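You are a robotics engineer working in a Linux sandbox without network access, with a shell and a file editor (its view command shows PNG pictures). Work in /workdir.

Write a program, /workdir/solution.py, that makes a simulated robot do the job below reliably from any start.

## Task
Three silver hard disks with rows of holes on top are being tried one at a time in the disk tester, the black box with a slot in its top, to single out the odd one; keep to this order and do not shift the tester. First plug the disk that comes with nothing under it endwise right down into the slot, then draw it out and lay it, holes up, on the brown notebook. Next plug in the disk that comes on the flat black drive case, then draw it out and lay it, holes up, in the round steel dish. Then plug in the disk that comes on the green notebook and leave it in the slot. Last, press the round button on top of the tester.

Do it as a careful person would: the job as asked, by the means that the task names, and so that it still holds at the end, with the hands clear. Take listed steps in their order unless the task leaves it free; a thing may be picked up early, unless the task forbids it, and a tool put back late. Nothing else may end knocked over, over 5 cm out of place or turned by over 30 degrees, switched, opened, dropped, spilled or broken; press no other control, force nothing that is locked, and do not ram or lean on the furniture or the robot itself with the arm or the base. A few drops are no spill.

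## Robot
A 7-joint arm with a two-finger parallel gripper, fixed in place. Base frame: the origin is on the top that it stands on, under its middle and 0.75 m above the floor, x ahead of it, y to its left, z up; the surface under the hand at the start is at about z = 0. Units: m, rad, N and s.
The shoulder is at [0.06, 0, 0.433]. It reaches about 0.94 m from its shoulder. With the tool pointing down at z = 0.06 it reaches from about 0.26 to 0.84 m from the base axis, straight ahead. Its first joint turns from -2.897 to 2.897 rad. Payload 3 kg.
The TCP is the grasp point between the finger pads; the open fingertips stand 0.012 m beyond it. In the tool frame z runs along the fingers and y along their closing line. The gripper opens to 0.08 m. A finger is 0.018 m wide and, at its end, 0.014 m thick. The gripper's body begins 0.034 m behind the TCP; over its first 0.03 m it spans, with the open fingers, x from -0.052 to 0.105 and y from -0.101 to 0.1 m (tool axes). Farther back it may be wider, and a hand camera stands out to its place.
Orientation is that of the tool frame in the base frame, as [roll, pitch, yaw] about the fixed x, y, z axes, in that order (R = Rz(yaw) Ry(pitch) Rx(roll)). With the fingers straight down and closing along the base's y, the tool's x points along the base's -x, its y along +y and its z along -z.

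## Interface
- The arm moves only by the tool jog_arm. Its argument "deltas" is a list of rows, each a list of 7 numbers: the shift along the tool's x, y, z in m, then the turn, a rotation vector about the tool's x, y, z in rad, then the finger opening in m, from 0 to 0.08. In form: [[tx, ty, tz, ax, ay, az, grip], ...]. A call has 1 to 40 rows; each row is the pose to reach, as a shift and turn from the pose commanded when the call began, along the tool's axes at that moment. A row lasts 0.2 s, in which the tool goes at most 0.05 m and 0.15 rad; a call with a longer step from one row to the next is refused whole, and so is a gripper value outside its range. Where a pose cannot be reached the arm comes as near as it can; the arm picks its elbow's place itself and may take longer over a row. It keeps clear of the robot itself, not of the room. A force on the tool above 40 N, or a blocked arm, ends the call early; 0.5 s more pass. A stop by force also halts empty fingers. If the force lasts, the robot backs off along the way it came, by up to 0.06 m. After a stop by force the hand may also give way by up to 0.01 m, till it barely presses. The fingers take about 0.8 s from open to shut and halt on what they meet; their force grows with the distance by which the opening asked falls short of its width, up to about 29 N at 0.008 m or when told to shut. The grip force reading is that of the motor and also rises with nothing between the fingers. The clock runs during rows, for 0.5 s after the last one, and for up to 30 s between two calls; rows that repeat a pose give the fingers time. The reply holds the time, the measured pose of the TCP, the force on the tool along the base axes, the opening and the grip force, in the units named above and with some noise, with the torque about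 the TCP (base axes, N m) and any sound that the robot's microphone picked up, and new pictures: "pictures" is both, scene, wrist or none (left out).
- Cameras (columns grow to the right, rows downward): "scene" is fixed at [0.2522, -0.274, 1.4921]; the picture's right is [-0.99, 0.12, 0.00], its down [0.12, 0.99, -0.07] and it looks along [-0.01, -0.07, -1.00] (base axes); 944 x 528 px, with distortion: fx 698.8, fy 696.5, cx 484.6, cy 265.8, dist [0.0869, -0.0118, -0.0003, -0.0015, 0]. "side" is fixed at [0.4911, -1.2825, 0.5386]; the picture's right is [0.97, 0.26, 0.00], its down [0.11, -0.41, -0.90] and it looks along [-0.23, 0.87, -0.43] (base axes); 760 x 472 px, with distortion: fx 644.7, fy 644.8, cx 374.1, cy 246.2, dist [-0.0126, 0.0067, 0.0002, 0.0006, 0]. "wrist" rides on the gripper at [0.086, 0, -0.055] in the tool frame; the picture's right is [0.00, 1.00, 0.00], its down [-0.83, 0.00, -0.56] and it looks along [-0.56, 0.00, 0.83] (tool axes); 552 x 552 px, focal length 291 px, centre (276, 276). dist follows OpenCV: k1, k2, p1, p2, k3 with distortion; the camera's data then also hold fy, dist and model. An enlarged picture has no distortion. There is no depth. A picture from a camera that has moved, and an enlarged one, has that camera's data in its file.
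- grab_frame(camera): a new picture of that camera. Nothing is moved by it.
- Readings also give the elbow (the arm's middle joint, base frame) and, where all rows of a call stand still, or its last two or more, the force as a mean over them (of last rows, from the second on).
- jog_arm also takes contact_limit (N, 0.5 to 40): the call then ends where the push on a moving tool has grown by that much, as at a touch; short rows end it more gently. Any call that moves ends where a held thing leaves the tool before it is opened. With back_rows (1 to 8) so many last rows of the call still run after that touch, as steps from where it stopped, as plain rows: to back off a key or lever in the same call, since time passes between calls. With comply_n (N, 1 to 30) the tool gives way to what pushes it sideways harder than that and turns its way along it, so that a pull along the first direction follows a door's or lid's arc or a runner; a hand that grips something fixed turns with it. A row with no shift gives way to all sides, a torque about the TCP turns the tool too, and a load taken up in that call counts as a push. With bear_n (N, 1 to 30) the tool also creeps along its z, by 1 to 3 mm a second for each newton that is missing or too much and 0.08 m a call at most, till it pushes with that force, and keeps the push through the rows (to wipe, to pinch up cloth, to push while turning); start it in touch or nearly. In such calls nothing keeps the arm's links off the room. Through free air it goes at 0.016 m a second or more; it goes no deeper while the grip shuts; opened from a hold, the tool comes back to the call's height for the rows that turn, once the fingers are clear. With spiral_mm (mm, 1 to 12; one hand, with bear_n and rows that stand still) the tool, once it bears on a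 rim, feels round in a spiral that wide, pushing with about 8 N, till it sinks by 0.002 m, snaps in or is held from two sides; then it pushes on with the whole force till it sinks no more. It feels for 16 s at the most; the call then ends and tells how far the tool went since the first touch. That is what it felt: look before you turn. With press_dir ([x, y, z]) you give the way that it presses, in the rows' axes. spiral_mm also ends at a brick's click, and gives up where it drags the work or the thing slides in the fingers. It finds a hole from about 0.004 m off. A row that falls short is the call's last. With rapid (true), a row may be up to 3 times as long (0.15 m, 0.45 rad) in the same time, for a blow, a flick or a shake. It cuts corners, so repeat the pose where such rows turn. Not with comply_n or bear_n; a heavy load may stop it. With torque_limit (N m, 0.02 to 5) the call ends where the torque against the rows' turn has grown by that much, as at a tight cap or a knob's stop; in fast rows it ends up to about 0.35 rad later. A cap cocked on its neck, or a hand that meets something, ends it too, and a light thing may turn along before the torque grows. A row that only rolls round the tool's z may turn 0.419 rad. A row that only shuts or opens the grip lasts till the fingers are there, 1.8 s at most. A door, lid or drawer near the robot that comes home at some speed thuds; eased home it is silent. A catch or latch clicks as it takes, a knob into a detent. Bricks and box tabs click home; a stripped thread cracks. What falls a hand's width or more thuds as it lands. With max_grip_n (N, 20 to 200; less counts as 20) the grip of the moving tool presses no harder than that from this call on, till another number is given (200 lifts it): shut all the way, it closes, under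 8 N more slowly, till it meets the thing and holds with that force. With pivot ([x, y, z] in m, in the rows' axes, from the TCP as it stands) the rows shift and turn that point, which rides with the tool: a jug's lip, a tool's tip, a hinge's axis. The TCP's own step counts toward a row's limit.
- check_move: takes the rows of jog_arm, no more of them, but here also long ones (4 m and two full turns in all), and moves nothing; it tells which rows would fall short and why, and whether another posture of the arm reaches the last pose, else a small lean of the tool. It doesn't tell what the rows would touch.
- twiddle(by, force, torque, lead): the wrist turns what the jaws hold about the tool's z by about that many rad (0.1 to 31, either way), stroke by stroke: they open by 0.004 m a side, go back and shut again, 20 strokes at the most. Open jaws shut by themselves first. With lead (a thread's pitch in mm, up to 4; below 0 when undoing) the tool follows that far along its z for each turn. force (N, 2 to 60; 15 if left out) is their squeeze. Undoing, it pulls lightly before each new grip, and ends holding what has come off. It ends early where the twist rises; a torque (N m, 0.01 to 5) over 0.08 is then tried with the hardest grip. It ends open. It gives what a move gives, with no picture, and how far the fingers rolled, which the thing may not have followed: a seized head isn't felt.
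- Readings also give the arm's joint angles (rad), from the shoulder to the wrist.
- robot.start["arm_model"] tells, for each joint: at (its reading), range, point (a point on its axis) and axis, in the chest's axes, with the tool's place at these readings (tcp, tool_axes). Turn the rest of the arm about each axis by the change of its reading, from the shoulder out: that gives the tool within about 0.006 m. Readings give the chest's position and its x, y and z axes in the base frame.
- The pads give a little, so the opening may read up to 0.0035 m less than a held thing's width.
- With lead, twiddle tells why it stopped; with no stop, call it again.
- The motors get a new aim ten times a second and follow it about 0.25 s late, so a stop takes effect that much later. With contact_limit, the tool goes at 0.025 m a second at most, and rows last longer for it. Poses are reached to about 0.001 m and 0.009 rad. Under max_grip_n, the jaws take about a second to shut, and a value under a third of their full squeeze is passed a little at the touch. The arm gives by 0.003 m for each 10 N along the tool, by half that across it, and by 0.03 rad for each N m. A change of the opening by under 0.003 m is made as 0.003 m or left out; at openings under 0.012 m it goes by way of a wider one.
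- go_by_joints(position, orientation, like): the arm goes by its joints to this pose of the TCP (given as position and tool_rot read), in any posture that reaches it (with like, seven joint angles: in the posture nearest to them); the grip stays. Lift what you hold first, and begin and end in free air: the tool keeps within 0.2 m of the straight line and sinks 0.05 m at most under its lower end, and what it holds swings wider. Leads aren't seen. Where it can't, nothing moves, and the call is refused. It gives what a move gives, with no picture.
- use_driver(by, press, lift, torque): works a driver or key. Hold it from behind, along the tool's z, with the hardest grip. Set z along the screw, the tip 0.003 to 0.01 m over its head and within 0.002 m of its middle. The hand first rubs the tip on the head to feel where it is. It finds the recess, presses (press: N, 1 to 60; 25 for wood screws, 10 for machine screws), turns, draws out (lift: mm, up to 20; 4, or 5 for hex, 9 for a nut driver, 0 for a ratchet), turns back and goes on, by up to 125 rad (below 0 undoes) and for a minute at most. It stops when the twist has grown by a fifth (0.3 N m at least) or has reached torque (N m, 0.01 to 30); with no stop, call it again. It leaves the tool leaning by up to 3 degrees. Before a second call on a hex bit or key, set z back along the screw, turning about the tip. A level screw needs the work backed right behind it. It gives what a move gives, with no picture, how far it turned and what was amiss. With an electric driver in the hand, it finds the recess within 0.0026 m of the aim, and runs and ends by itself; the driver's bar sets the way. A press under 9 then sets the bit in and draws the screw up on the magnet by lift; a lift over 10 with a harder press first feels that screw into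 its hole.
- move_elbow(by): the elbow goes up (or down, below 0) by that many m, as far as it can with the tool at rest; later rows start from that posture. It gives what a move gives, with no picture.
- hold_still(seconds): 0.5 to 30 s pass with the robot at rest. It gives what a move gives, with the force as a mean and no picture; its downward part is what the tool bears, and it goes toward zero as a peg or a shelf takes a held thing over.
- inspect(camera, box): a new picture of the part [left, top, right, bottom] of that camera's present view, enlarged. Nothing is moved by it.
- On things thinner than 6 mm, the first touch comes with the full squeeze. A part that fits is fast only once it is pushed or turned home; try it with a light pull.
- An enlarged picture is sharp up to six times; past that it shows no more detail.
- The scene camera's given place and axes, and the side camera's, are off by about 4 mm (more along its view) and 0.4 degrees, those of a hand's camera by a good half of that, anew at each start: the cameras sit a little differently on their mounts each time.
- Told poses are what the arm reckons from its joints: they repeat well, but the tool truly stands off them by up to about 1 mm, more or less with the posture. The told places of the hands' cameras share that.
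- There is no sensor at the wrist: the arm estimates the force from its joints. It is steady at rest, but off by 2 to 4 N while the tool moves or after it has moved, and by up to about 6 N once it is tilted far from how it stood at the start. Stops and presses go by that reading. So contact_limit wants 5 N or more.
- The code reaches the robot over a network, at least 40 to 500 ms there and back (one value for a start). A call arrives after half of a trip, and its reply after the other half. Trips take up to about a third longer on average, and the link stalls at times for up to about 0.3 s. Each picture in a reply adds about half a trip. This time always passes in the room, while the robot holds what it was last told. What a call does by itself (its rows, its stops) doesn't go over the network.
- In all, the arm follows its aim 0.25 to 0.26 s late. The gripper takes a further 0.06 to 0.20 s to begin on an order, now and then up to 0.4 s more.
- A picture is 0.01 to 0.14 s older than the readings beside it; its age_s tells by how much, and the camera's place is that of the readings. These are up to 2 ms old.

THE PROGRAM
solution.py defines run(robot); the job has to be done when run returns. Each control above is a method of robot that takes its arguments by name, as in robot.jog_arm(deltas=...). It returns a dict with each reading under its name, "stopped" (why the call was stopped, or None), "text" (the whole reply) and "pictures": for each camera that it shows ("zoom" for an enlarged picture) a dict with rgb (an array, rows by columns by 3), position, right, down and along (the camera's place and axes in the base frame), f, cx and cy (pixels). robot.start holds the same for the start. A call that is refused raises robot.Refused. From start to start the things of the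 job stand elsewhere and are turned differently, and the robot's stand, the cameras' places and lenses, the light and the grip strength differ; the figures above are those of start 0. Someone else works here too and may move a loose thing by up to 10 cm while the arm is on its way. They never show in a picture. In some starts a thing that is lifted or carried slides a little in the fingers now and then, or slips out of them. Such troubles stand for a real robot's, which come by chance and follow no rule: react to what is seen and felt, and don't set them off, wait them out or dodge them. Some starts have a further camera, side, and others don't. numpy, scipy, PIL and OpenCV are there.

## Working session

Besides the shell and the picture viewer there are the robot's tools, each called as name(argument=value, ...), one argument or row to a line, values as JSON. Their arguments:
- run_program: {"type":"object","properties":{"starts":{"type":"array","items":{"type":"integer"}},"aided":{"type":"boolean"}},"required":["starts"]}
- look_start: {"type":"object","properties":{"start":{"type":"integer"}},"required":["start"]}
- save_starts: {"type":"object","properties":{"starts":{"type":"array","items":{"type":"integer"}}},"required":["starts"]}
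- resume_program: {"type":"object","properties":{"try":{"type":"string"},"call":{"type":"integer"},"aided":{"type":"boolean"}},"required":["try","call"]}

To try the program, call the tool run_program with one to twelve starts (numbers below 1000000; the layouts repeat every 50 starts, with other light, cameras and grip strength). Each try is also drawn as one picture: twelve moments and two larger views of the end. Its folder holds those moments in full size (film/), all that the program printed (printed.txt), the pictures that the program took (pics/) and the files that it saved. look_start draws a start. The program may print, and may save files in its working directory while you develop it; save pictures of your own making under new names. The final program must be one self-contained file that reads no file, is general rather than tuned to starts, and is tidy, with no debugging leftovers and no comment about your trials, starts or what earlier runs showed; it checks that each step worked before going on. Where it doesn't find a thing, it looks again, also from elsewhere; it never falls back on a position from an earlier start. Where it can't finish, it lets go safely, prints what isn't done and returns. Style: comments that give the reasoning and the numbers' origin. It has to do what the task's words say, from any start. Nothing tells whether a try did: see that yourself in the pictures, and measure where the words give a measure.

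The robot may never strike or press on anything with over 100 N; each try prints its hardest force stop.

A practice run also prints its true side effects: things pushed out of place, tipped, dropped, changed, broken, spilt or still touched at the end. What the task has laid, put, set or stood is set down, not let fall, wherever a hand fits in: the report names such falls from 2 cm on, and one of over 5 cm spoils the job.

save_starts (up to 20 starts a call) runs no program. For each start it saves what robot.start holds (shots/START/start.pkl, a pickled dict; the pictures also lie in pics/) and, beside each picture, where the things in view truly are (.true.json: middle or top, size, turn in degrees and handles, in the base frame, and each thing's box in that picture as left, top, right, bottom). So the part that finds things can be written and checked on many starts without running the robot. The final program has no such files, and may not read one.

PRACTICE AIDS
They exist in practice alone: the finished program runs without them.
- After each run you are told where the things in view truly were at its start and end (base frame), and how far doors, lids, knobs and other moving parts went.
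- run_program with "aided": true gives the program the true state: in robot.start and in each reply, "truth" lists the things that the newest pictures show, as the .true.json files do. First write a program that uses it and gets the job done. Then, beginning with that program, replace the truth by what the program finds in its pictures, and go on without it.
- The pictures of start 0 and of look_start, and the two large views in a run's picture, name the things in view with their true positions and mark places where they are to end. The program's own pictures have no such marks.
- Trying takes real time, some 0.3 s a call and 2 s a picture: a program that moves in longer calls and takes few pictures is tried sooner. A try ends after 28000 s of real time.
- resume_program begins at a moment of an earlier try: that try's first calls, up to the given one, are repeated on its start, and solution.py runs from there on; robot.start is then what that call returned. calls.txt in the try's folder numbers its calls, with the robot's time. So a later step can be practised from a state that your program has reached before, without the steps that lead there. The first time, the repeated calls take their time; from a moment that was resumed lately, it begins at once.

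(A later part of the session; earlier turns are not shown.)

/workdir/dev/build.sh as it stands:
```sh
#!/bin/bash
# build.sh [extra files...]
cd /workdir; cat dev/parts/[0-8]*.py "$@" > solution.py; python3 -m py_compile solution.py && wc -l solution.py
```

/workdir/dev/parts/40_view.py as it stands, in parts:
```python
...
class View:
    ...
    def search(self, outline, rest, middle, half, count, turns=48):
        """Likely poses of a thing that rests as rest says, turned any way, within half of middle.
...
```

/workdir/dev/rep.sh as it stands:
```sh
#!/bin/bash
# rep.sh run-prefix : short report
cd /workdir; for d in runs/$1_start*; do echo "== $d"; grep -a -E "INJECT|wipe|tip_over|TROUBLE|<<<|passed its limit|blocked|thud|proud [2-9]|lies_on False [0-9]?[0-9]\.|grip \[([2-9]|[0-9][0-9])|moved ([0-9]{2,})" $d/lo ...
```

run_program(
  starts=[100,101,102,103,104,105,106,107,108,109,115,117],
  aided=true,
)

```text
start 100: the program ran to its end; ended at 715 s after 501 calls; force stops 0; side effects: none; picture: runs/052_start100/film.png
truly, at the start (base frame, m): spare disk middle [0.045, -0.3, 0.005], turned 0.0 degrees; disk tester bay top [0.53, -0.4, 0.02], turned -90.0 degrees; brown notebook middle [0.196, -0.181, 0.004], turned 32.0 degrees; spare disk middle [0.045, -0.45, 0.021], turned 0.0 degrees; steel parts dish middle [0.569, -0.628, 0.021], turned 39.0 degrees; spare disk middle [0.045, -0.62, 0.012], turned 0.0 degrees; test button middle [0.498, -0.435, 0.055], slid to -0.0 (shut 0.0, open 0.002); external drive middle [0.05, -0.45, 0.008], turned -90.0 degrees; laptop battery middle [0.22, -0.55, 0.009], turned -85.0 degrees; brown notebook cover middle [0.196, -0.181, 0.008], turned to -0.0 degrees (shut 0.0, open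 180.0); green notebook cover middle [0.03, -0.631, 0.007], turned to -0.0 degrees (shut 0.0, open 180.0); green notebook middle [0.03, -0.63, 0.003], turned -90.0 degrees
truly, at the end (base frame, m): spare disk middle [0.195, -0.175, 0.013], turned 125.0 degrees; disk tester bay top [0.53, -0.4, 0.02], turned -90.0 degrees; brown notebook middle [0.196, -0.181, 0.004], turned 32.0 degrees; spare disk middle [0.567, -0.626, 0.028], turned -59.0 degrees; steel parts dish middle [0.569, -0.628, 0.021], turned 40.0 degrees; spare disk middle [0.531, -0.4, 0.076], turned -176.0 degrees; test button middle [0.498, -0.435, 0.055], slid to -0.0 (shut 0.0, open 0.002); disk tester middle [0.52, -0.4, 0.028], turned -90.0 degrees; disk tester cord middle [0.551, -0.275, 0.031]; laptop battery middle [0.22, -0.55, 0.009], turned -85.0 degrees; black power adapter middle [0.517, -0.2, 0.039], turned -90.0 degrees; power strip middle [0.512, -0.2, 0.021], turned -90.0 degrees; power strip switch middle [0.604, -0.2, 0.045], turned to -12.0 degrees (shut -12.0, open 12.0); small white plug middle [0.434, -0.131, 0.004], turned 64.0 degrees; sponge middle [0.67, -0.44, 0.339]; black micro plug middle [0.504, -0.114, 0.004], turned 177.0 degrees
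truly, parts that move: test button slides from 0 (shut) to 2 (open) mm: -0 at the start, -0 to 1.3 on the way, -0 at the end; brown notebook cover turns from 0 (shut) to 180 (open) degrees: -0 at the start, -0 to -0 on the way, -0 at the end; green notebook cover turns from 0 (shut) to 180 (open) degrees: -0 at the start, -0 to -0 on the way, -0 at the end; speaker volume knob turns from 0 (shut) to 270 (open) degrees: 0 at the start, 0 to 0 on the way, 0 at the end; power strip switch turns from -12 (shut) to 12 (open) degrees: -12 at the start, -12 to -12 on the way, -12 at the end; top blue drawer tower drawer slides from 0 (shut) to 304 (open) mm: 0 at the start, 0 to 0 on the way, 0 at the end
Trouble: the disk slipped out of the fingers.
Trouble: the disk slipped out of the fingers.
Trouble: the disk slipped out of the fingers.
Trouble: the disk slipped out of the fingers.
The job is done.

start 101: the program ran to its end; ended at 489 s after 334 calls; force stops 0; side effects: none; picture: runs/052_start101/film.png
truly, at the start (base frame, m): spare disk middle [0.279, -0.216, 0.005], turned 45.0 degrees; disk tester bay top [0.693, 0.057, 0.02], turned -45.0 degrees; brown notebook middle [0.383, -0.063, 0.004], turned -12.0 degrees; spare disk middle [0.386, -0.322, 0.021], turned 45.0 degrees; steel parts dish middle [0.865, -0.07, 0.021], turned -32.0 degrees; spare disk middle [0.506, -0.442, 0.012], turned 45.0 degrees; test button middle [0.695, 0.009, 0.055], slid to -0.0 (shut 0.0, open 0.002); brown notebook cover middle [0.384, -0.064, 0.008], turned to -0.0 degrees (shut 0.0, open 180.0); usb stick middle [0.587, 0.29, 0.328], turned 15.0 degrees; disk tester middle [0.686, 0.05, 0.028], turned -45.0 degrees; black power adapter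 middle [0.542, 0.189, 0.039], turned -45.0 degrees; paint brush middle [0.721, 0.227, 0.331], turned 41.0 degrees; speaker volume knob middle [0.448, 0.307, 0.222], turned to 0.0 degrees (shut 0.0, open 270.0); sponge middle [0.82, 0.128, 0.339]; laptop battery middle [0.58, -0.268, 0.009], turned -40.0 degrees; disk tester cord middle [0.619, 0.16, 0.031]
truly, at the end (base frame, m): spare disk middle [0.384, -0.066, 0.013], turned 78.0 degrees; disk tester bay top [0.693, 0.057, 0.02], turned -45.0 degrees; brown notebook middle [0.383, -0.063, 0.004], turned -12.0 degrees; spare disk middle [0.863, -0.07, 0.029], turned -1.0 degrees; steel parts dish middle [0.865, -0.069, 0.021], turned -33.0 degrees; spare disk middle [0.694, 0.057, 0.076], turned -132.0 degrees; test button middle [0.695, 0.01, 0.055], slid to -0.0 (shut 0.0, open 0.002); disk tester middle [0.686, 0.05, 0.028], turned -45.0 degrees; disk tester cord middle [0.619, 0.16, 0.031]; laptop battery middle [0.58, -0.268, 0.009], turned -40.0 degrees; black power adapter middle [0.542, 0.189, 0.039], turned -45.0 degrees; power strip middle [0.539, 0.185, 0.021], turned -45.0 degrees; brown notebook cover middle [0.384, -0.064, 0.008], turned to -0.0 degrees (shut 0.0, open 180.0); power strip switch middle [0.603, 0.25, 0.045], turned to -12.0 degrees (shut -12.0, open 12.0); small white plug middle [0.435, 0.18, 0.004], turned 109.0 degrees; sponge middle [0.82, 0.128, 0.339]
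truly, parts that move: test button slides from 0 (shut) to 2 (open) mm: -0 at the start, -0 to 1.3 on the way, -0 at the end; brown notebook cover turns from 0 (shut) to 180 (open) degrees: -0 at the start, -0 to -0 on the way, -0 at the end; speaker volume knob turns from 0 (shut) to 270 (open) degrees: 0 at the start, 0 to 0 on the way, 0 at the end; green notebook cover turns from 0 (shut) to 180 (open) degrees: -0 at the start, -0 to -0 on the way, -0 at the end; power strip switch turns from -12 (shut) to 12 (open) degrees: -12 at the start, -12 to -12 on the way, -12 at the end
The job is done.

start 102: the program ran to its end; ended at 762 s after 468 calls; force stops 0; side effects: none; picture: runs/052_start102/film.png
truly, at the start (base frame, m): spare disk middle [0.279, -0.216, 0.005], turned 45.0 degrees; disk tester bay top [0.693, 0.057, 0.02], turned -45.0 degrees; brown notebook middle [0.377, -0.067, 0.004], turned -54.0 degrees; spare disk middle [0.385, -0.322, 0.021], turned 45.0 degrees; steel parts dish middle [0.763, -0.153, 0.021], turned 95.0 degrees; spare disk middle [0.506, -0.442, 0.012], turned 45.0 degrees; test button middle [0.695, 0.009, 0.055], slid to -0.0 (shut 0.0, open 0.002); brown notebook cover middle [0.377, -0.068, 0.008], turned to -0.0 degrees (shut 0.0, open 180.0); external drive middle [0.389, -0.318, 0.008], turned -45.0 degrees; laptop battery middle [0.58, -0.268, 0.009], turned -40.0 degrees; disk tester middle [0.686, 0.05, 0.028], turned -45.0 degrees; black power adapter middle [0.542, 0.189, 0.039], turned -45.0 degrees; small white plug middle [0.435, 0.18, 0.004], turned 109.0 degrees; power strip middle [0.539, 0.185, 0.021], turned -45.0 degrees; disk tester cord middle [0.619, 0.16, 0.031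]; black usb plug middle [0.388, 0.193, 0.004], turned -137.0 degrees
truly, at the end (base frame, m): spare disk middle [0.375, -0.07, 0.013], turned 36.0 degrees; disk tester bay top [0.693, 0.057, 0.02], turned -45.0 degrees; brown notebook middle [0.377, -0.067, 0.004], turned -54.0 degrees; spare disk middle [0.762, -0.15, 0.026], turned -61.0 degrees; steel parts dish middle [0.763, -0.153, 0.021], turned 95.0 degrees; spare disk middle [0.695, 0.057, 0.076], turned -132.0 degrees; test button middle [0.695, 0.009, 0.055], slid to -0.0 (shut 0.0, open 0.002); disk tester middle [0.686, 0.05, 0.028], turned -45.0 degrees; disk tester cord middle [0.619, 0.16, 0.031]; laptop battery middle [0.58, -0.268, 0.009], turned -40.0 degrees; black power adapter middle [0.542, 0.189, 0.039], turned -45.0 degrees; power strip middle [0.539, 0.185, 0.021], turned -45.0 degrees; brown notebook cover middle [0.377, -0.068, 0.008], turned to -0.0 degrees (shut 0.0, open 180.0); power strip switch middle [0.604, 0.25, 0.045], turned to -12.0 degrees (shut -12.0, open 12.0); small white plug middle [0.435, 0.18, 0.004], turned 109.0 degrees; sponge middle [0.82, 0.127, 0.339]
truly, parts that move: test button slides from 0 (shut) to 2 (open) mm: -0 at the start, -0 to 1.3 on the way, -0 at the end; brown notebook cover turns from 0 (shut) to 180 (open) degrees: -0 at the start, -0 to -0 on the way, -0 at the end; speaker volume knob turns from 0 (shut) to 270 (open) degrees: 0 at the start, 0 to 0 on the way, 0 at the end; green notebook cover turns from 0 (shut) to 180 (open) degrees: -0 at the start, -0 to -0 on the way, -0 at the end; power strip switch turns from -12 (shut) to 12 (open) degrees: -12 at the start, -12 to -12 on the way, -12 at the end
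Trouble: the disk slipped out of the fingers.
Trouble: the disk slipped out of the fingers.
Trouble: the disk slipped out of the fingers.
The job is done.

start 103: the program ran to its end; ended at 506 s after 339 calls; force stops 0; side effects: none; picture: runs/052_start103/film.png
truly, at the start (base frame, m): spare disk middle [0.279, -0.216, 0.005], turned 45.0 degrees; disk tester bay top [0.693, 0.057, 0.02], turned -45.0 degrees; brown notebook middle [0.302, -0.01, 0.004], turned -88.0 degrees; spare disk middle [0.386, -0.322, 0.021], turned 45.0 degrees; steel parts dish middle [0.644, -0.151, 0.021], turned -135.0 degrees; spare disk middle [0.506, -0.442, 0.012], turned 45.0 degrees; test button middle [0.695, 0.009, 0.055], slid to -0.0 (shut 0.0, open 0.002); external drive middle [0.389, -0.318, 0.008], turned -45.0 degrees; laptop battery middle [0.58, -0.268, 0.009], turned -40.0 degrees; green notebook cover middle [0.503, -0.46, 0.007], turned to -0.0 degrees (shut 0.0, open 180.0); green notebook middle [0.502, -0.459, 0.003], turned -45.0 degrees; brown notebook cover middle [0.302, -0.011, 0.008], turned to -0.0 degrees (shut 0.0, open 180.0)
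truly, at the end (base frame, m): spare disk middle [0.304, -0.01, 0.013], turned -178.0 degrees; disk tester bay top [0.693, 0.057, 0.02], turned -45.0 degrees; brown notebook middle [0.302, -0.01, 0.004], turned -88.0 degrees; spare disk middle [0.641, -0.154, 0.027], turned 59.0 degrees; steel parts dish middle [0.643, -0.152, 0.021], turned -136.0 degrees; spare disk middle [0.694, 0.056, 0.076], turned -132.0 degrees; test button middle [0.695, 0.01, 0.055], slid to -0.0 (shut 0.0, open 0.002); disk tester middle [0.686, 0.05, 0.028], turned -45.0 degrees; disk tester cord middle [0.619, 0.16, 0.031]; laptop battery middle [0.58, -0.268, 0.009], turned -40.0 degrees; black power adapter middle [0.542, 0.189, 0.039], turned -45.0 degrees; power strip middle [0.539, 0.185, 0.021], turned -45.0 degrees; power strip switch middle [0.603, 0.25, 0.045], turned to -12.0 degrees (shut -12.0, open 12.0); small white plug middle [0.435, 0.18, 0.004], turned 109.0 degrees; black micro plug middle [0.472, 0.241, 0.004], turned -137.0 degrees; sponge middle [0.82, 0.128, 0.339]
truly, parts that move: test button slides from 0 (shut) to 2 (open) mm: -0 at the start, -0 to 1.3 on the way, -0 at the end; green notebook cover turns from 0 (shut) to 180 (open) degrees: -0 at the start, -0 to -0 on the way, -0 at the end; brown notebook cover turns from 0 (shut) to 180 (open) degrees: -0 at the start, -0 to -0 on the way, -0 at the end; speaker volume knob turns from 0 (shut) to 270 (open) degrees: 0 at the start, 0 to 0 on the way, 0 at the end; power strip switch turns from -12 (shut) to 12 (open) degrees: -12 at the start, -12 to -12 on the way, -12 at the end
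The job is done.

start 104: the program ran to its end; ended at 449 s after 338 calls; force stops 0; side effects: none; picture: runs/052_start104/film.png
truly, at the start (base frame, m): spare disk middle [0.279, -0.216, 0.005], turned 45.0 degrees; disk tester bay top [0.693, 0.057, 0.02], turned -45.0 degrees; brown notebook middle [0.29, -0.02, 0.004], turned 108.0 degrees; spare disk middle [0.386, -0.322, 0.021], turned 45.0 degrees; steel parts dish middle [0.815, -0.192, 0.021], turned 43.0 degrees; spare disk middle [0.506, -0.442, 0.012], turned 45.0 degrees; test button middle [0.695, 0.009, 0.055], slid to -0.0 (shut 0.0, open 0.002); speaker volume knob middle [0.448, 0.307, 0.222], turned to 0.0 degrees (shut 0.0, open 270.0); usb stick middle [0.587, 0.29, 0.328], turned 15.0 degrees; black power adapter middle [0.542, 0.189, 0.039], turned -45.0 degrees; small white plug middle [0.435, 0.18, 0.004], turned 109.0 degrees; pliers middle [0.557, 0.39, 0.331], turned 35.0 degrees; power strip middle [0.539, 0.185, 0.021], turned -45.0 degrees; black micro plug middle [0.472, 0.241, 0.004], turned -137.0 degrees; black usb plug middle [0.388, 0.193, 0.004], turned -137.0 degrees; power strip switch middle [0.603, 0.25, 0.045], turned to -12.0 degrees (shut -12.0, open 12.0)
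truly, at the end (base frame, m): spare disk middle [0.293, -0.019, 0.013], turned -162.0 degrees; disk tester bay top [0.694, 0.057, 0.02], turned -45.0 degrees; brown notebook middle [0.29, -0.02, 0.004], turned 108.0 degrees; spare disk middle [0.812, -0.192, 0.029], turned -1.0 degrees; steel parts dish middle [0.815, -0.192, 0.021], turned 43.0 degrees; spare disk middle [0.695, 0.057, 0.076], turned -132.0 degrees; test button middle [0.696, 0.01, 0.055], slid to -0.0 (shut 0.0, open 0.002); disk tester middle [0.686, 0.05, 0.028], turned -45.0 degrees; disk tester cord middle [0.619, 0.16, 0.031]; laptop battery middle [0.58, -0.268, 0.009], turned -40.0 degrees; black power adapter middle [0.542, 0.189, 0.039], turned -45.0 degrees; power strip middle [0.539, 0.185, 0.021], turned -45.0 degrees; power strip switch middle [0.603, 0.25, 0.045], turned to -12.0 degrees (shut -12.0, open 12.0); small white plug middle [0.435, 0.18, 0.004], turned 109.0 degrees; black micro plug middle [0.472, 0.241, 0.004], turned -137.0 degrees; sponge middle [0.82, 0.128, 0.339]
truly, parts that move: test button slides from 0 (shut) to 2 (open) mm: -0 at the start, -0 to 1.3 on the way, -0 at the end; speaker volume knob turns from 0 (shut) to 270 (open) degrees: 0 at the start, 0 to 0 on the way, 0 at the end; power strip switch turns from -12 (shut) to 12 (open) degrees: -12 at the start, -12 to -12 on the way, -12 at the end; brown notebook cover turns from 0 (shut) to 180 (open) degrees: -0 at the start, -0 to -0 on the way, -0 at the end; green notebook cover turns from 0 (shut) to 180 (open) degrees: -0 at the start, -0 to -0 on the way, -0 at the end; top blue drawer tower drawer slides from 0 (shut) to 304 (open) mm: 0 at the start, 0 to 0 on the way, 0 at the end
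The job is done.

start 105: the program ran to its end; ended at 542 s after 344 calls; force stops 0; side effects: none; picture: runs/052_start105/film.png
truly, at the start (base frame, m): spare disk middle [0.279, -0.216, 0.005], turned 45.0 degrees; disk tester bay top [0.693, 0.057, 0.02], turned -45.0 degrees; brown notebook middle [0.415, -0.034, 0.004], turned -140.0 degrees; spare disk middle [0.386, -0.322, 0.021], turned 45.0 degrees; steel parts dish middle [0.858, -0.089, 0.021], turned -107.0 degrees; spare disk middle [0.506, -0.442, 0.012], turned 45.0 degrees; test button middle [0.695, 0.009, 0.055], slid to -0.0 (shut 0.0, open 0.002); disk tester middle [0.686, 0.05, 0.028], turned -45.0 degrees; black power adapter middle [0.542, 0.189, 0.039], turned -45.0 degrees; disk tester cord middle [0.619, 0.16, 0.031]; usb stick middle [0.587, 0.29, 0.328], turned 15.0 degrees; paint brush middle [0.721, 0.227, 0.331], turned 41.0 degrees; power strip middle [0.539, 0.185, 0.021], turned -45.0 degrees; brown notebook cover middle [0.415, -0.035, 0.008], turned to -0.0 degrees (shut 0.0, open 180.0); sponge middle [0.82, 0.128, 0.339]; speaker volume knob middle [0.448, 0.307, 0.222], turned to 0.0 degrees (shut 0.0, open 270.0)
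truly, at the end (base frame, m): spare disk middle [0.417, -0.036, 0.013], turned 130.0 degrees; disk tester bay top [0.694, 0.057, 0.02], turned -45.0 degrees; brown notebook middle [0.415, -0.034, 0.004], turned -140.0 degrees; spare disk middle [0.856, -0.089, 0.028], turned 0.0 degrees; steel parts dish middle [0.859, -0.089, 0.021], turned -107.0 degrees; spare disk middle [0.695, 0.057, 0.076], turned -132.0 degrees; test button middle [0.696, 0.01, 0.055], slid to -0.0 (shut 0.0, open 0.002); disk tester middle [0.686, 0.05, 0.028], turned -45.0 degrees; disk tester cord middle [0.619, 0.16, 0.031]; brown notebook cover middle [0.415, -0.035, 0.008], turned to -0.0 degrees (shut 0.0, open 180.0); laptop battery middle [0.58, -0.268, 0.009], turned -40.0 degrees; black power adapter middle [0.542, 0.189, 0.039], turned -45.0 degrees; power strip middle [0.539, 0.185, 0.021], turned -45.0 degrees; power strip switch middle [0.603, 0.25, 0.045], turned to -12.0 degrees (shut -12.0, open 12.0); small white plug middle [0.435, 0.18, 0.004], turned 109.0 degrees; sponge middle [0.82, 0.128, 0.339]
truly, parts that move: test button slides from 0 (shut) to 2 (open) mm: -0 at the start, -0 to 1.3 on the way, -0 at the end; brown notebook cover turns from 0 (shut) to 180 (open) degrees: -0 at the start, -0 to -0 on the way, -0 at the end; speaker volume knob turns from 0 (shut) to 270 (open) degrees: 0 at the start, 0 to 0 on the way, 0 at the end; green notebook cover turns from 0 (shut) to 180 (open) degrees: -0 at the start, -0 to -0 on the way, -0 at the end; power strip switch turns from -12 (shut) to 12 (open) degrees: -12 at the start, -12 to -12 on the way, -12 at the end
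The job is done.

start 106: the program ran to its end; ended at 805 s after 537 calls; force stops 0; side effects: none; picture: runs/052_start106/film.png
truly, at the start (base frame, m): spare disk middle [0.35, 0.045, 0.005], turned 90.0 degrees; disk tester bay top [0.45, 0.53, 0.02], turned 0.0 degrees; brown notebook middle [0.265, 0.232, 0.004], turned -62.0 degrees; spare disk middle [0.5, 0.045, 0.021], turned 90.0 degrees; steel parts dish middle [0.64, 0.375, 0.021], turned 171.0 degrees; spare disk middle [0.67, 0.045, 0.012], turned 90.0 degrees; test button middle [0.485, 0.498, 0.055], slid to -0.0 (shut 0.0, open 0.002); external drive middle [0.5, 0.05, 0.008], turned 0.0 degrees; green notebook cover middle [0.68, 0.03, 0.007], turned to -0.0 degrees (shut 0.0, open 180.0); green notebook middle [0.68, 0.03, 0.003], turned 0.0 degrees; laptop battery middle [0.6, 0.22, 0.009], turned 5.0 degrees; brown notebook cover middle [0.265, 0.232, 0.008], turned to -0.0 degrees (shut 0.0, open 180.0)
truly, at the end (base frame, m): spare disk middle [0.268, 0.233, 0.013], turned -152.0 degrees; disk tester bay top [0.45, 0.53, 0.02], turned 0.0 degrees; brown notebook middle [0.265, 0.232, 0.004], turned -62.0 degrees; spare disk middle [0.638, 0.376, 0.029], turned 0.0 degrees; steel parts dish middle [0.64, 0.376, 0.021], turned 170.0 degrees; spare disk middle [0.451, 0.531, 0.076], turned -87.0 degrees; test button middle [0.485, 0.498, 0.055], slid to -0.0 (shut 0.0, open 0.002); disk tester middle [0.45, 0.52, 0.028], turned 0.0 degrees; disk tester cord middle [0.325, 0.551, 0.031]; laptop battery middle [0.6, 0.22, 0.009], turned 5.0 degrees; black power adapter middle [0.25, 0.517, 0.039], turned 0.0 degrees; power strip middle [0.25, 0.512,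 0.021], turned 0.0 degrees; power strip switch middle [0.25, 0.604, 0.045], turned to -12.0 degrees (shut -12.0, open 12.0); brown notebook cover middle [0.266, 0.231, 0.008], turned to -0.0 degrees (shut 0.0, open 180.0); small white plug middle [0.181, 0.434, 0.004], turned 154.0 degrees; sponge middle [0.49, 0.67, 0.339]
truly, parts that move: test button slides from 0 (shut) to 2 (open) mm: -0 at the start, -0 to 1.3 on the way, -0 at the end; green notebook cover turns from 0 (shut) to 180 (open) degrees: -0 at the start, -0 to -0 on the way, -0 at the end; brown notebook cover turns from 0 (shut) to 180 (open) degrees: -0 at the start, -0 to -0 on the way, -0 at the end; speaker volume knob turns from 0 (shut) to 270 (open) degrees: 0 at the start, 0 to 0 on the way, 0 at the end; power strip switch turns from -12 (shut) to 12 (open) degrees: -12 at the start, -12 to -12 on the way, -12 at the end
Trouble: the disk slipped out of the fingers.
Trouble: the disk slipped out of the fingers.
Trouble: the disk slipped out of the fingers.
Trouble: the disk slipped out of the fingers.
Trouble: the disk slipped out of the fingers.
The job is done.

start 107: the program ran to its end; ended at 546 s after 337 calls; force stops 0; side effects: none; picture: runs/052_start107/film.png
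truly, at the start (base frame, m): spare disk middle [0.35, 0.045, 0.005], turned 90.0 degrees; disk tester bay top [0.45, 0.53, 0.02], turned 0.0 degrees; brown notebook middle [0.216, 0.19, 0.004], turned -34.0 degrees; spare disk middle [0.5, 0.045, 0.021], turned 90.0 degrees; steel parts dish middle [0.691, 0.512, 0.021], turned -138.0 degrees; spare disk middle [0.67, 0.045, 0.012], turned 90.0 degrees; test button middle [0.485, 0.498, 0.055], slid to -0.0 (shut 0.0, open 0.002); laptop battery middle [0.6, 0.22, 0.009], turned 5.0 degrees; external drive middle [0.5, 0.05, 0.008], turned 0.0 degrees; green notebook cover middle [0.68, 0.03, 0.007], turned to -0.0 degrees (shut 0.0, open 180.0); green notebook middle [0.68, 0.03, 0.003], turned 0.0 degrees; disk tester middle [0.45, 0.52, 0.028], turned 0.0 degrees; brown notebook cover middle [0.216, 0.19, 0.008], turned to -0.0 degrees (shut 0.0, open 180.0); sponge middle [0.49, 0.67, 0.339]
truly, at the end (base frame, m): spare disk middle [0.218, 0.192, 0.013], turned -124.0 degrees; disk tester bay top [0.45, 0.53, 0.02], turned 0.0 degrees; brown notebook middle [0.216, 0.19, 0.004], turned -34.0 degrees; spare disk middle [0.689, 0.509, 0.026], turned 58.0 degrees; steel parts dish middle [0.691, 0.511, 0.021], turned -140.0 degrees; spare disk middle [0.451, 0.531, 0.076], turned -87.0 degrees; test button middle [0.485, 0.498, 0.055], slid to -0.0 (shut 0.0, open 0.002); disk tester middle [0.45, 0.52, 0.028], turned 0.0 degrees; disk tester cord middle [0.325, 0.551, 0.031]; laptop battery middle [0.6, 0.22, 0.009], turned 5.0 degrees; black power adapter middle [0.25, 0.517, 0.039], turned 0.0 degrees; power strip middle [0.25, 0.512, 0.021], turned 0.0 degrees; power strip switch middle [0.25, 0.604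, 0.045], turned to -12.0 degrees (shut -12.0, open 12.0); small white plug middle [0.181, 0.434, 0.004], turned 154.0 degrees; sponge middle [0.49, 0.67, 0.339]; black micro plug middle [0.164, 0.504, 0.004], turned -92.0 degrees
truly, parts that move: test button slides from 0 (shut) to 2 (open) mm: -0 at the start, -0 to 1.3 on the way, -0 at the end; green notebook cover turns from 0 (shut) to 180 (open) degrees: -0 at the start, -0 to -0 on the way, -0 at the end; brown notebook cover turns from 0 (shut) to 180 (open) degrees: -0 at the start, -0 to -0 on the way, -0 at the end; speaker volume knob turns from 0 (shut) to 270 (open) degrees: 0 at the start, 0 to 0 on the way, 0 at the end; power strip switch turns from -12 (shut) to 12 (open) degrees: -12 at the start, -12 to -12 on the way, -12 at the end; bottom left parts cabinet drawer slides from 0 (shut) to 125 (open) mm: 0 at the start, 0 to 0 on the way, 0 at the end; top blue drawer tower drawer slides from 0 (shut) to 304 (open) mm: 0 at the start, 0 to 0 on the way, 0 at the end
The job is done.

start 108: the program ran to its end; ended at 551 s after 342 calls; force stops 0; side effects: none; picture: runs/052_start108/film.png
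truly, at the start (base frame, m): spare disk middle [0.279, -0.216, 0.005], turned 45.0 degrees; disk tester bay top [0.693, 0.057, 0.02], turned -45.0 degrees; brown notebook middle [0.358, -0.025, 0.004], turned 20.0 degrees; spare disk middle [0.385, -0.322, 0.021], turned 45.0 degrees; steel parts dish middle [0.818, -0.078, 0.021], turned -118.0 degrees; spare disk middle [0.506, -0.442, 0.012], turned 45.0 degrees; test button middle [0.695, 0.009, 0.055], slid to -0.0 (shut 0.0, open 0.002); speaker volume knob middle [0.448, 0.307, 0.222], turned to 0.0 degrees (shut 0.0, open 270.0); usb stick middle [0.587, 0.29, 0.328], turned 15.0 degrees; pliers middle [0.557, 0.39, 0.331], turned 35.0 degrees; black power adapter middle [0.542, 0.189, 0.039], turned -45.0 degrees; usb stick middle [0.672, 0.318, 0.328], turned 55.0 degrees; speaker middle [0.481, 0.442, 0.135], turned -44.0 degrees; small white plug middle [0.435, 0.18, 0.004], turned 109.0 degrees; black micro plug middle [0.472, 0.241, 0.004], turned -137.0 degrees; black usb plug middle [0.388, 0.193, 0.004], turned -137.0 degrees
truly, at the end (base frame, m): spare disk middle [0.358, -0.028, 0.013], turned 110.0 degrees; disk tester bay top [0.693, 0.057, 0.02], turned -45.0 degrees; brown notebook middle [0.358, -0.025, 0.004], turned 20.0 degrees; spare disk middle [0.817, -0.082, 0.026], turned 59.0 degrees; steel parts dish middle [0.818, -0.078, 0.021], turned -118.0 degrees; spare disk middle [0.695, 0.057, 0.076], turned -133.0 degrees; test button middle [0.695, 0.009, 0.055], slid to -0.0 (shut 0.0, open 0.002); disk tester middle [0.686, 0.05, 0.028], turned -45.0 degrees; disk tester cord middle [0.619, 0.16, 0.031]; laptop battery middle [0.58, -0.268, 0.009], turned -40.0 degrees;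 black power adapter middle [0.542, 0.189, 0.039], turned -45.0 degrees; power strip middle [0.539, 0.185, 0.021], turned -45.0 degrees; brown notebook cover middle [0.358, -0.025, 0.008], turned to -0.0 degrees (shut 0.0, open 180.0); power strip switch middle [0.604, 0.25, 0.045], turned to -12.0 degrees (shut -12.0, open 12.0); small white plug middle [0.435, 0.18, 0.004], turned 109.0 degrees; sponge middle [0.82, 0.127, 0.339]
truly, parts that move: test button slides from 0 (shut) to 2 (open) mm: -0 at the start, -0 to 1.3 on the way, -0 at the end; speaker volume knob turns from 0 (shut) to 270 (open) degrees: 0 at the start, 0 to 0 on the way, 0 at the end; brown notebook cover turns from 0 (shut) to 180 (open) degrees: -0 at the start, -0 to -0 on the way, -0 at the end; green notebook cover turns from 0 (shut) to 180 (open) degrees: -0 at the start, -0 to -0 on the way, -0 at the end; power strip switch turns from -12 (shut) to 12 (open) degrees: -12 at the start, -12 to -12 on the way, -12 at the end
The job is done.

start 109: the program ran to its end; ended at 548 s after 391 calls; force stops 0; side effects: none; picture: runs/052_start109/film.png
truly, at the start (base frame, m): spare disk middle [0.209, -0.216, 0.005], turned 45.0 degrees; disk tester bay top [0.622, 0.057, 0.02], turned -45.0 degrees; brown notebook middle [0.296, -0.03, 0.004], turned -76.0 degrees; spare disk middle [0.315, -0.322, 0.021], turned 45.0 degrees; steel parts dish middle [0.586, -0.133, 0.021], turned 144.0 degrees; spare disk middle [0.435, -0.442, 0.012], turned 45.0 degrees; test button middle [0.624, 0.009, 0.055], slid to -0.0 (shut 0.0, open 0.002); usb stick middle [0.516, 0.29, 0.328], turned 15.0 degrees; paint brush middle [0.65, 0.227, 0.331], turned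 41.0 degrees; speaker volume knob middle [0.377, 0.307, 0.222], turned to 0.0 degrees (shut 0.0, open 270.0); black power adapter middle [0.472, 0.189, 0.039], turned -45.0 degrees; usb stick middle [0.601, 0.318, 0.328], turned 55.0 degrees; sponge middle [0.749, 0.128, 0.339]; disk tester cord middle [0.549, 0.16, 0.031]; power strip middle [0.468, 0.185, 0.021], turned -45.0 degrees; disk tester middle [0.615, 0.05, 0.028], turned -45.0 degrees
truly, at the end (base frame, m): spare disk middle [0.297, -0.029, 0.013], turned -166.0 degrees; disk tester bay top [0.623, 0.057, 0.02], turned -45.0 degrees; brown notebook middle [0.296, -0.03, 0.004], turned -76.0 degrees; spare disk middle [0.584, -0.13, 0.028], turned -60.0 degrees; steel parts dish middle [0.586, -0.133, 0.021], turned 144.0 degrees; spare disk middle [0.623, 0.057, 0.076], turned -131.0 degrees; test button middle [0.625, 0.01, 0.055], slid to -0.0 (shut 0.0, open 0.002); disk tester middle [0.615, 0.05, 0.028], turned -45.0 degrees; disk tester cord middle [0.549, 0.16, 0.031]; laptop battery middle [0.509, -0.268, 0.009], turned -40.0 degrees; black power adapter middle [0.472, 0.189, 0.039], turned -45.0 degrees; power strip middle [0.468, 0.185, 0.021], turned -45.0 degrees; brown notebook cover middle [0.296, -0.03, 0.008], turned to -0.0 degrees (shut 0.0, open 180.0); power strip switch middle [0.533, 0.25, 0.045], turned to -12.0 degrees (shut -12.0, open 12.0); small white plug middle [0.364, 0.18, 0.004], turned 109.0 degrees; sponge middle [0.749, 0.128, 0.339]
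truly, parts that move: test button slides from 0 (shut) to 2 (open) mm: -0 at the start, -0 to 1.3 on the way, -0 at the end; speaker volume knob turns from 0 (shut) to 270 (open) degrees: 0 at the start, 0 to 0 on the way, 0 at the end; brown notebook cover turns from 0 (shut) to 180 (open) degrees: -0 at the start, -0 to -0 on the way, -0 at the end; green notebook cover turns from 0 (shut) to 180 (open) degrees: -0 at the start, -0 to -0 on the way, -0 at the end; power strip switch turns from -12 (shut) to 12 (open) degrees: -12 at the start, -12 to -12 on the way, -12 at the end
Trouble: the disk slipped out of the fingers.
The job is done.

start 115: the program ran to its end; ended at 554 s after 338 calls; force stops 0; side effects: none; picture: runs/052_start115/film.png
truly, at the start (base frame, m): spare disk middle [0.279, -0.216, 0.005], turned 45.0 degrees; disk tester bay top [0.693, 0.057, 0.02], turned -45.0 degrees; brown notebook middle [0.328, -0.038, 0.004], turned -57.0 degrees; spare disk middle [0.386, -0.322, 0.021], turned 45.0 degrees; steel parts dish middle [0.766, -0.196, 0.021], turned 57.0 degrees; spare disk middle [0.506, -0.442, 0.012], turned 45.0 degrees; test button middle [0.695, 0.009, 0.055], slid to -0.0 (shut 0.0, open 0.002); black power adapter middle [0.542, 0.189, 0.039], turned -45.0 degrees; brown notebook cover middle [0.328, -0.038, 0.008], turned to -0.0 degrees (shut 0.0, open 180.0); speaker volume knob middle [0.448, 0.307, 0.222], turned to 0.0 degrees (shut 0.0, open 270.0); disk tester cord middle [0.619, 0.16, 0.031]; power strip middle [0.539, 0.185, 0.021], turned -45.0 degrees; usb stick middle [0.587, 0.29, 0.328], turned 15.0 degrees; disk tester middle [0.686, 0.05, 0.028], turned -45.0 degrees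; small white plug middle [0.435, 0.18, 0.004], turned 109.0 degrees; black usb plug middle [0.388, 0.193, 0.004], turned -137.0 degrees
truly, at the end (base frame, m): spare disk middle [0.329, -0.036, 0.013], turned -147.0 degrees; disk tester bay top [0.693, 0.057, 0.02], turned -45.0 degrees; brown notebook middle [0.327, -0.037, 0.004], turned -57.0 degrees; spare disk middle [0.765, -0.193, 0.028], turned -60.0 degrees; steel parts dish middle [0.766, -0.195, 0.021], turned 57.0 degrees; spare disk middle [0.695, 0.057, 0.076], turned -132.0 degrees; test button middle [0.695, 0.01, 0.055], slid to -0.0 (shut 0.0, open 0.002); disk tester middle [0.686, 0.05, 0.028], turned -45.0 degrees; disk tester cord middle [0.619, 0.16, 0.031]; laptop battery middle [0.58, -0.268, 0.009], turned -40.0 degrees; black power adapter middle [0.542, 0.189, 0.039], turned -45.0 degrees; power strip middle [0.539, 0.185, 0.021], turned -45.0 degrees; power strip switch middle [0.603, 0.25, 0.045], turned to -12.0 degrees (shut -12.0, open 12.0); small white plug middle [0.435, 0.18, 0.004], turned 109.0 degrees; brown notebook cover middle [0.328, -0.037, 0.008], turned to -0.0 degrees (shut 0.0, open 180.0); sponge middle [0.82, 0.128, 0.339]
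truly, parts that move: test button slides from 0 (shut) to 2 (open) mm: -0 at the start, -0 to 1.3 on the way, -0 at the end; brown notebook cover turns from 0 (shut) to 180 (open) degrees: -0 at the start, -0 to -0 on the way, -0 at the end; speaker volume knob turns from 0 (shut) to 270 (open) degrees: 0 at the start, 0 to 0 on the way, 0 at the end; green notebook cover turns from 0 (shut) to 180 (open) degrees: -0 at the start, -0 to -0 on the way, -0 at the end; power strip switch turns from -12 (shut) to 12 (open) degrees: -12 at the start, -12 to -12 on the way, -12 at the end
The job is done.

start 117: the program ran to its end; ended at 557 s after 341 calls; force stops 0; side effects: none; picture: runs/052_start117/film.png
truly, at the start (base frame, m): spare disk middle [-0.005, -0.3, 0.005], turned 0.0 degrees; disk tester bay top [0.48, -0.4, 0.02], turned -90.0 degrees; brown notebook middle [0.188, -0.161, 0.004], turned 117.0 degrees; spare disk middle [-0.005, -0.45, 0.021], turned 0.0 degrees; steel parts dish middle [0.341, -0.656, 0.021], turned -153.0 degrees; spare disk middle [-0.005, -0.62, 0.012], turned 0.0 degrees; test button middle [0.448, -0.435, 0.055], slid to -0.0 (shut 0.0, open 0.002); external drive middle [0.0, -0.45, 0.008], turned -90.0 degrees; green notebook cover middle [-0.02, -0.63, 0.007], turned to -0.0 degrees (shut 0.0, open 180.0); green notebook middle [-0.02, -0.63, 0.003], turned -90.0 degrees; laptop battery middle [0.17, -0.55, 0.009], turned -85.0 degrees
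truly, at the end (base frame, m): spare disk middle [0.19, -0.163, 0.013], turned 147.0 degrees; disk tester bay top [0.48, -0.4, 0.02], turned -90.0 degrees; brown notebook middle [0.188, -0.161, 0.004], turned 117.0 degrees; spare disk middle [0.343, -0.654, 0.028], turned -120.0 degrees; steel parts dish middle [0.341, -0.656, 0.021], turned -153.0 degrees; spare disk middle [0.481, -0.401, 0.076], turned -177.0 degrees; test button middle [0.448, -0.435, 0.055], slid to -0.0 (shut 0.0, open 0.002); disk tester middle [0.47, -0.4, 0.028], turned -90.0 degrees; disk tester cord middle [0.501, -0.275, 0.031]; laptop battery middle [0.17, -0.55, 0.009], turned -85.0 degrees; black power adapter middle [0.467, -0.2, 0.039], turned -90.0 degrees; power strip middle [0.462, -0.2, 0.021], turned -90.0 degrees; power strip switch middle [0.554, -0.2, 0.045], turned to -12.0 degrees (shut -12.0, open 12.0); small white plug middle [0.384, -0.131, 0.004], turned 64.0 degrees; brown notebook cover middle [0.188, -0.161, 0.008], turned to -0.0 degrees (shut 0.0, open 180.0); black micro plug middle [0.454, -0.114, 0.004], turned 178.0 degrees
truly, parts that move: test button slides from 0 (shut) to 2 (open) mm: -0 at the start, -0 to 1.3 on the way, -0 at the end; green notebook cover turns from 0 (shut) to 180 (open) degrees: -0 at the start, -0 to -0 on the way, -0 at the end; brown notebook cover turns from 0 (shut) to 180 (open) degrees: -0 at the start, -0 to -0 on the way, -0 at the end; speaker volume knob turns from 0 (shut) to 270 (open) degrees: 0 at the start, 0 to 0 on the way, 0 at the end; power strip switch turns from -12 (shut) to 12 (open) degrees: -12 at the start, -12 to -12 on the way, -12 at the end; top blue drawer tower drawer slides from 0 (shut) to 304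 (open) mm: 0 at the start, 0 to 0 on the way, 0 at the end
The job is done.
```

```bash
cd /workdir; python3 - <<'EOF'
import re,glob
for f in sorted(glob.glob('runs/0[45][62]_start*/log.txt')):
    if not ('046' in f or '052' in f): continue
    L=open(f,errors='ignore').read().splitlines(); out=[]
    for i,l in enumerate(L):
        m=re.search(r'proud (-?[\d.]+)',l)
        if m:
            e=re.search(r'err \[([^]]*)\]',L[i-1]); ez=float(e[1].split()[2])
            t=[x for x in L[:i] if 'sight the tester' in x][-1]; tz=float(re.search(r'err \[([^]]*)\]',t)[1].split()[2])
            out.append(f"{float(m[1]):.1f}/{float(m[1])-ez+tz:.1f}")
    print(f[5:17], ' '.join(out), 'LINK',sum('LINK' in l for l in L), 'miss', sum('left 3' in l and 'lower True left 3' in l and re.search(r'left 3\d\.',l) is not None for l in L))
EOF
dev/rep.sh 052 130 14 | grep -v "<<<" | grep -v "moved 1[0-9]\.[0-9] " | head -60
```

```text
046_start110 -1.9/0.0 -1.9/0.0 -2.0/0.0 LINK 0 miss 0
046_start111 -1.7/0.0 -1.5/0.0 -1.5/0.0 LINK 0 miss 0
046_start112 -0.3/0.0 0.6/0.0 0.7/0.0 LINK 0 miss 0
046_start113 -0.4/0.0 0.3/0.0 -0.1/0.1 LINK 0 miss 1
046_start114 -0.7/0.0 -0.5/0.0 -0.9/0.0 LINK 0 miss 0
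046_start116 -0.4/0.0 0.1/0.0 0.5/0.0 LINK 0 miss 0
046_start65/ 0.5/0.0 0.8/0.0 0.4/0.0 LINK 0 miss 0
046_start73/ -2.4/0.0 -2.6/-0.0 -2.4/0.0 LINK 0 miss 0
052_start100 0.1/0.0 -0.0/0.0 -0.2/0.0 LINK 0 miss 0
052_start101 0.4/-0.0 -0.4/0.0 0.2/0.0 LINK 0 miss 0
052_start102 -0.5/0.0 -0.3/-0.0 -0.8/-0.0 LINK 0 miss 0
052_start103 -0.6/0.0 -0.5/0.0 -0.5/0.0 LINK 0 miss 0
052_start104 -0.3/0.0 -0.0/0.0 0.1/0.0 LINK 0 miss 0
052_start105 -0.1/0.0 -0.4/0.0 -0.1/0.0 LINK 0 miss 0
052_start106 -0.3/-0.0 -0.7/0.0 -0.6/0.0 LINK 0 miss 0
052_start107 -0.0/0.0 0.0/0.0 -0.3/0.1 LINK 0 miss 0
052_start108 0.0/-0.1 -0.9/-0.0 -0.4/-0.1 LINK 0 miss 0
052_start109 -0.8/-0.1 0.8/0.1 -0.9/-0.0 LINK 0 miss 0
052_start115 0.4/0.1 0.1/0.0 0.5/0.0 LINK 0 miss 0
052_start117 -0.5/0.0 -0.5/0.0 -0.7/0.0 LINK 0 miss 0
== runs/052_start100
[188 242] TROUBLE in pick : the disk slipped out of the fingers pic 63 scores []
[191 245] TROUBLE in sight : second is not where it was pic 64 scores []
[260 369] TROUBLE in travel : the disk slipped out of the fingers pic 79 scores []
[263 372] sight second pic 80 moved 200.9 at [ -36.3 -342.6 1.5] err [-0.4 0.8 -0.2] tilt 176.1/180
[263 372] grip [2]
[281 403] TROUBLE in travel : the disk slipped out of the fingers pic 84 scores []
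[284 406] sight second pic 85 moved 254.1 at [-147.5 -252. 11.3] err [-0.4 0.6 -0.2] tilt 171.2/171
[284 406] grip [2]
[386 556] TROUBLE in travel : the disk slipped out of the fingers pic 110 scores []
[388 558] sight third pic 111 moved 308.2 at [-120.2 -299.1 18.9] err [-1.4 0.5 1.2] tilt 5.8/6
[388 558] grip [12]
== runs/052_start101
== runs/052_start102
[ 77 106] TROUBLE in pick : the disk slipped out of the fingers pic 33 scores []
[ 80 110] TROUBLE in sight : first is not where it was pic 34 scores []
[258 399] TROUBLE in lower : the disk slipped out of the fingers pic 81 scores []
[261 403] sight second pic 82 moved 163.6 at [ 41.3 -296.1 18.1] err [ 0.5 0.7 -0.5] tilt 159.7/161
[261 403] grip [2]
[333 521] TROUBLE in travel : the disk slipped out of the fingers pic 101 scores []
[336 524] TROUBLE in sight : third is not where it was pic 102 scores []
[354 571] tip_over third
[375 619] wipe [ 84.6 -85.1 0. ] 9.0
== runs/052_start103
== runs/052_start104
== runs/052_start105
== runs/052_start106
[ 37 45] sight first pic 18 moved 58.0 at [ -69.5 -432.9 11.4] err [-0.9 0.6 0.1] tilt 0.0/0
[157 211] TROUBLE in travel : the disk slipped out of the fingers pic 49 scores []
[160 214] TROUBLE in sight : second is not where it was pic 50 scores []
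[185 279] search second wrist pic 55 [0.82, 0.75, 0.68, 0.68, 0.68, 0.68, 0.68, 0.68, 0.64, 0.58, 0.53, 0.69, 0.69, 0.75] -> [(0.7
[193 293] tip_over second
[329 484] TROUBLE in travel : the disk slipped out of the fingers pic 90 scores []
[332 487] TROUBLE in sight : third is not where it was pic 91 scores []
[336 496] grip [2]
[369 545] TROUBLE in pick : the disk slipped out of the fingers pic 101 scores []
[372 548] TROUBLE in sight : third is not where it was pic 102 scores []
[409 629] TROUBLE in travel : the disk slipped out of the fingers pic 111 scores []
[411 631] sight third pic 112 moved 314.7 at [ -54.6 -339.1 15.8] err [0.7 2. 0.2] tilt 4.2/5
[425 652] TROUBLE in travel : the disk slipped out of the fingers pic 116 scores []
== runs/052_start107
== runs/052_start108
== runs/052_start109
[ 72 99] TROUBLE in travel : the disk slipped out of the fingers pic 27 scores []
[ 75 102] sight first pic 28 moved 253.3 at [-116.5 -335.6 17.1] err [ 0.1 -0.7 0.1] tilt 6.6/6
[ 75 102] grip [7]
== runs/052_start115
== runs/052_start117
```

```bash
cd /workdir; dev/build.sh; python3 - <<'EOF'
import ast, builtins, symtable, re
src=open('/workdir/solution.py').read(); tree=ast.parse(src)
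top=symtable.symtable(src,'s','exec'); defined={s.get_name() for s in top.get_symbols() if s.is_assigned() or s.is_imported() or s.is_namespace()}
used=set()
def walk(t):
    for s in t.get_symbols():
        if s.is_referenced() and (s.is_global() or t is top): used.add(s.get_name())
    for c in t.get_children(): walk(c)
walk(top)
print('undefined', used-defined-set(dir(builtins))); print('unused', defined-used)
meths={n.name for c in tree.body if isinstance(c,ast.ClassDef) for n in c.body if isinstance(n,ast.FunctionDef)}
attrs={n.attr for n in ast.walk(tree) if isinstance(n,ast.Attribute) and isinstance(n.ctx,ast.Load)}
print('unused methods', meths-attrs-{'__init__'})
stored={n.attr for n in ast.walk(tree) if isinstance(n,ast.Attribute) and isinstance(n.ctx,ast.Store)}
print('unread attrs', stored-attrs)
print([l for l in src.splitlines() if re.search(r'truth|open\(|pickle|trial\b|start \d|\brun \d|debug|TODO', l)])
EOF
tail -c 200 solution.py | od -c | tail -3; grep -n -B3 -A2 "^class Thing\|^# ------------------------------------------------------------" solution.py | head -70
```

```text
1749 solution.py
undefined set()
unused {'run'}
unused methods set()
unread attrs set()
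['        """Like fit, but from farther off: narrow a cloud of trial poses down, then fit the best of them."""']
0000260   l   s   e       "   T   h   e       j   o   b       i   s    
0000300   d   o   n   e   .   "   )  \n
0000310
15-from scipy.optimize import least_squares
16-from scipy.spatial.transform import Rotation
17-
18:# ---------------------------------------------------------------- geometry
19-# A pose is a 4 x 4 matrix; units are m, rad and N unless a name says degrees.
20-
--
148-FAILURES = Trouble, ValueError, cv2.error  # a fit to a degenerate picture raises the last two
149-
150-
151:# ---------------------------------------------------------------- the arm
152-# The hand's outline in tool axes: body, the small box on its back, and the camera.
153-# The outer limits are those of the data sheet, the rest is read off pictures of the hand.
--
415-                    raise Trouble("the arm was stopped on its way")
416-
417-
418:# ---------------------------------------------------------------- what the things look like
419-# An outline is a table of edge samples: point, tangent, normal of the face that carries the edge
420-# (it is seen only from that side), and shade: 1 if the inside is brighter, -1 if darker, 0 if either.
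--
492-DISH = np.vstack([edge_ring(shift(DISH_RIM * Z), DISH_RADIUS, 100), edge_ring(shift(0.0135 * Z), 0.0635, 60)])
493-
494-
495:# ---------------------------------------------------------------- seeing
496-
497-class View:
--
750-        return np.median(colours, axis=0) + 5.0 if len(colours) else np.ones(3)
751-
752-
753:class Thing:
754-    """One of the things of the job: its looks, how it may rest, and where it was last seen."""
755-    rests, turns = [np.eye(4)], 72
--
970-        self.mount = motion(best.x[:6])
971-
972-
973:# ---------------------------------------------------------------- grips and the workplace
974-# A grip is the tool's pose in the disk's frame. The fingers always close on the disk's long sides.
975-
--
1038-YAWS = np.radians(np.arange(0, 360, 30))
1039-
1040-
1041:# ---------------------------------------------------------------- the job
1042-
1043-class Job:
```

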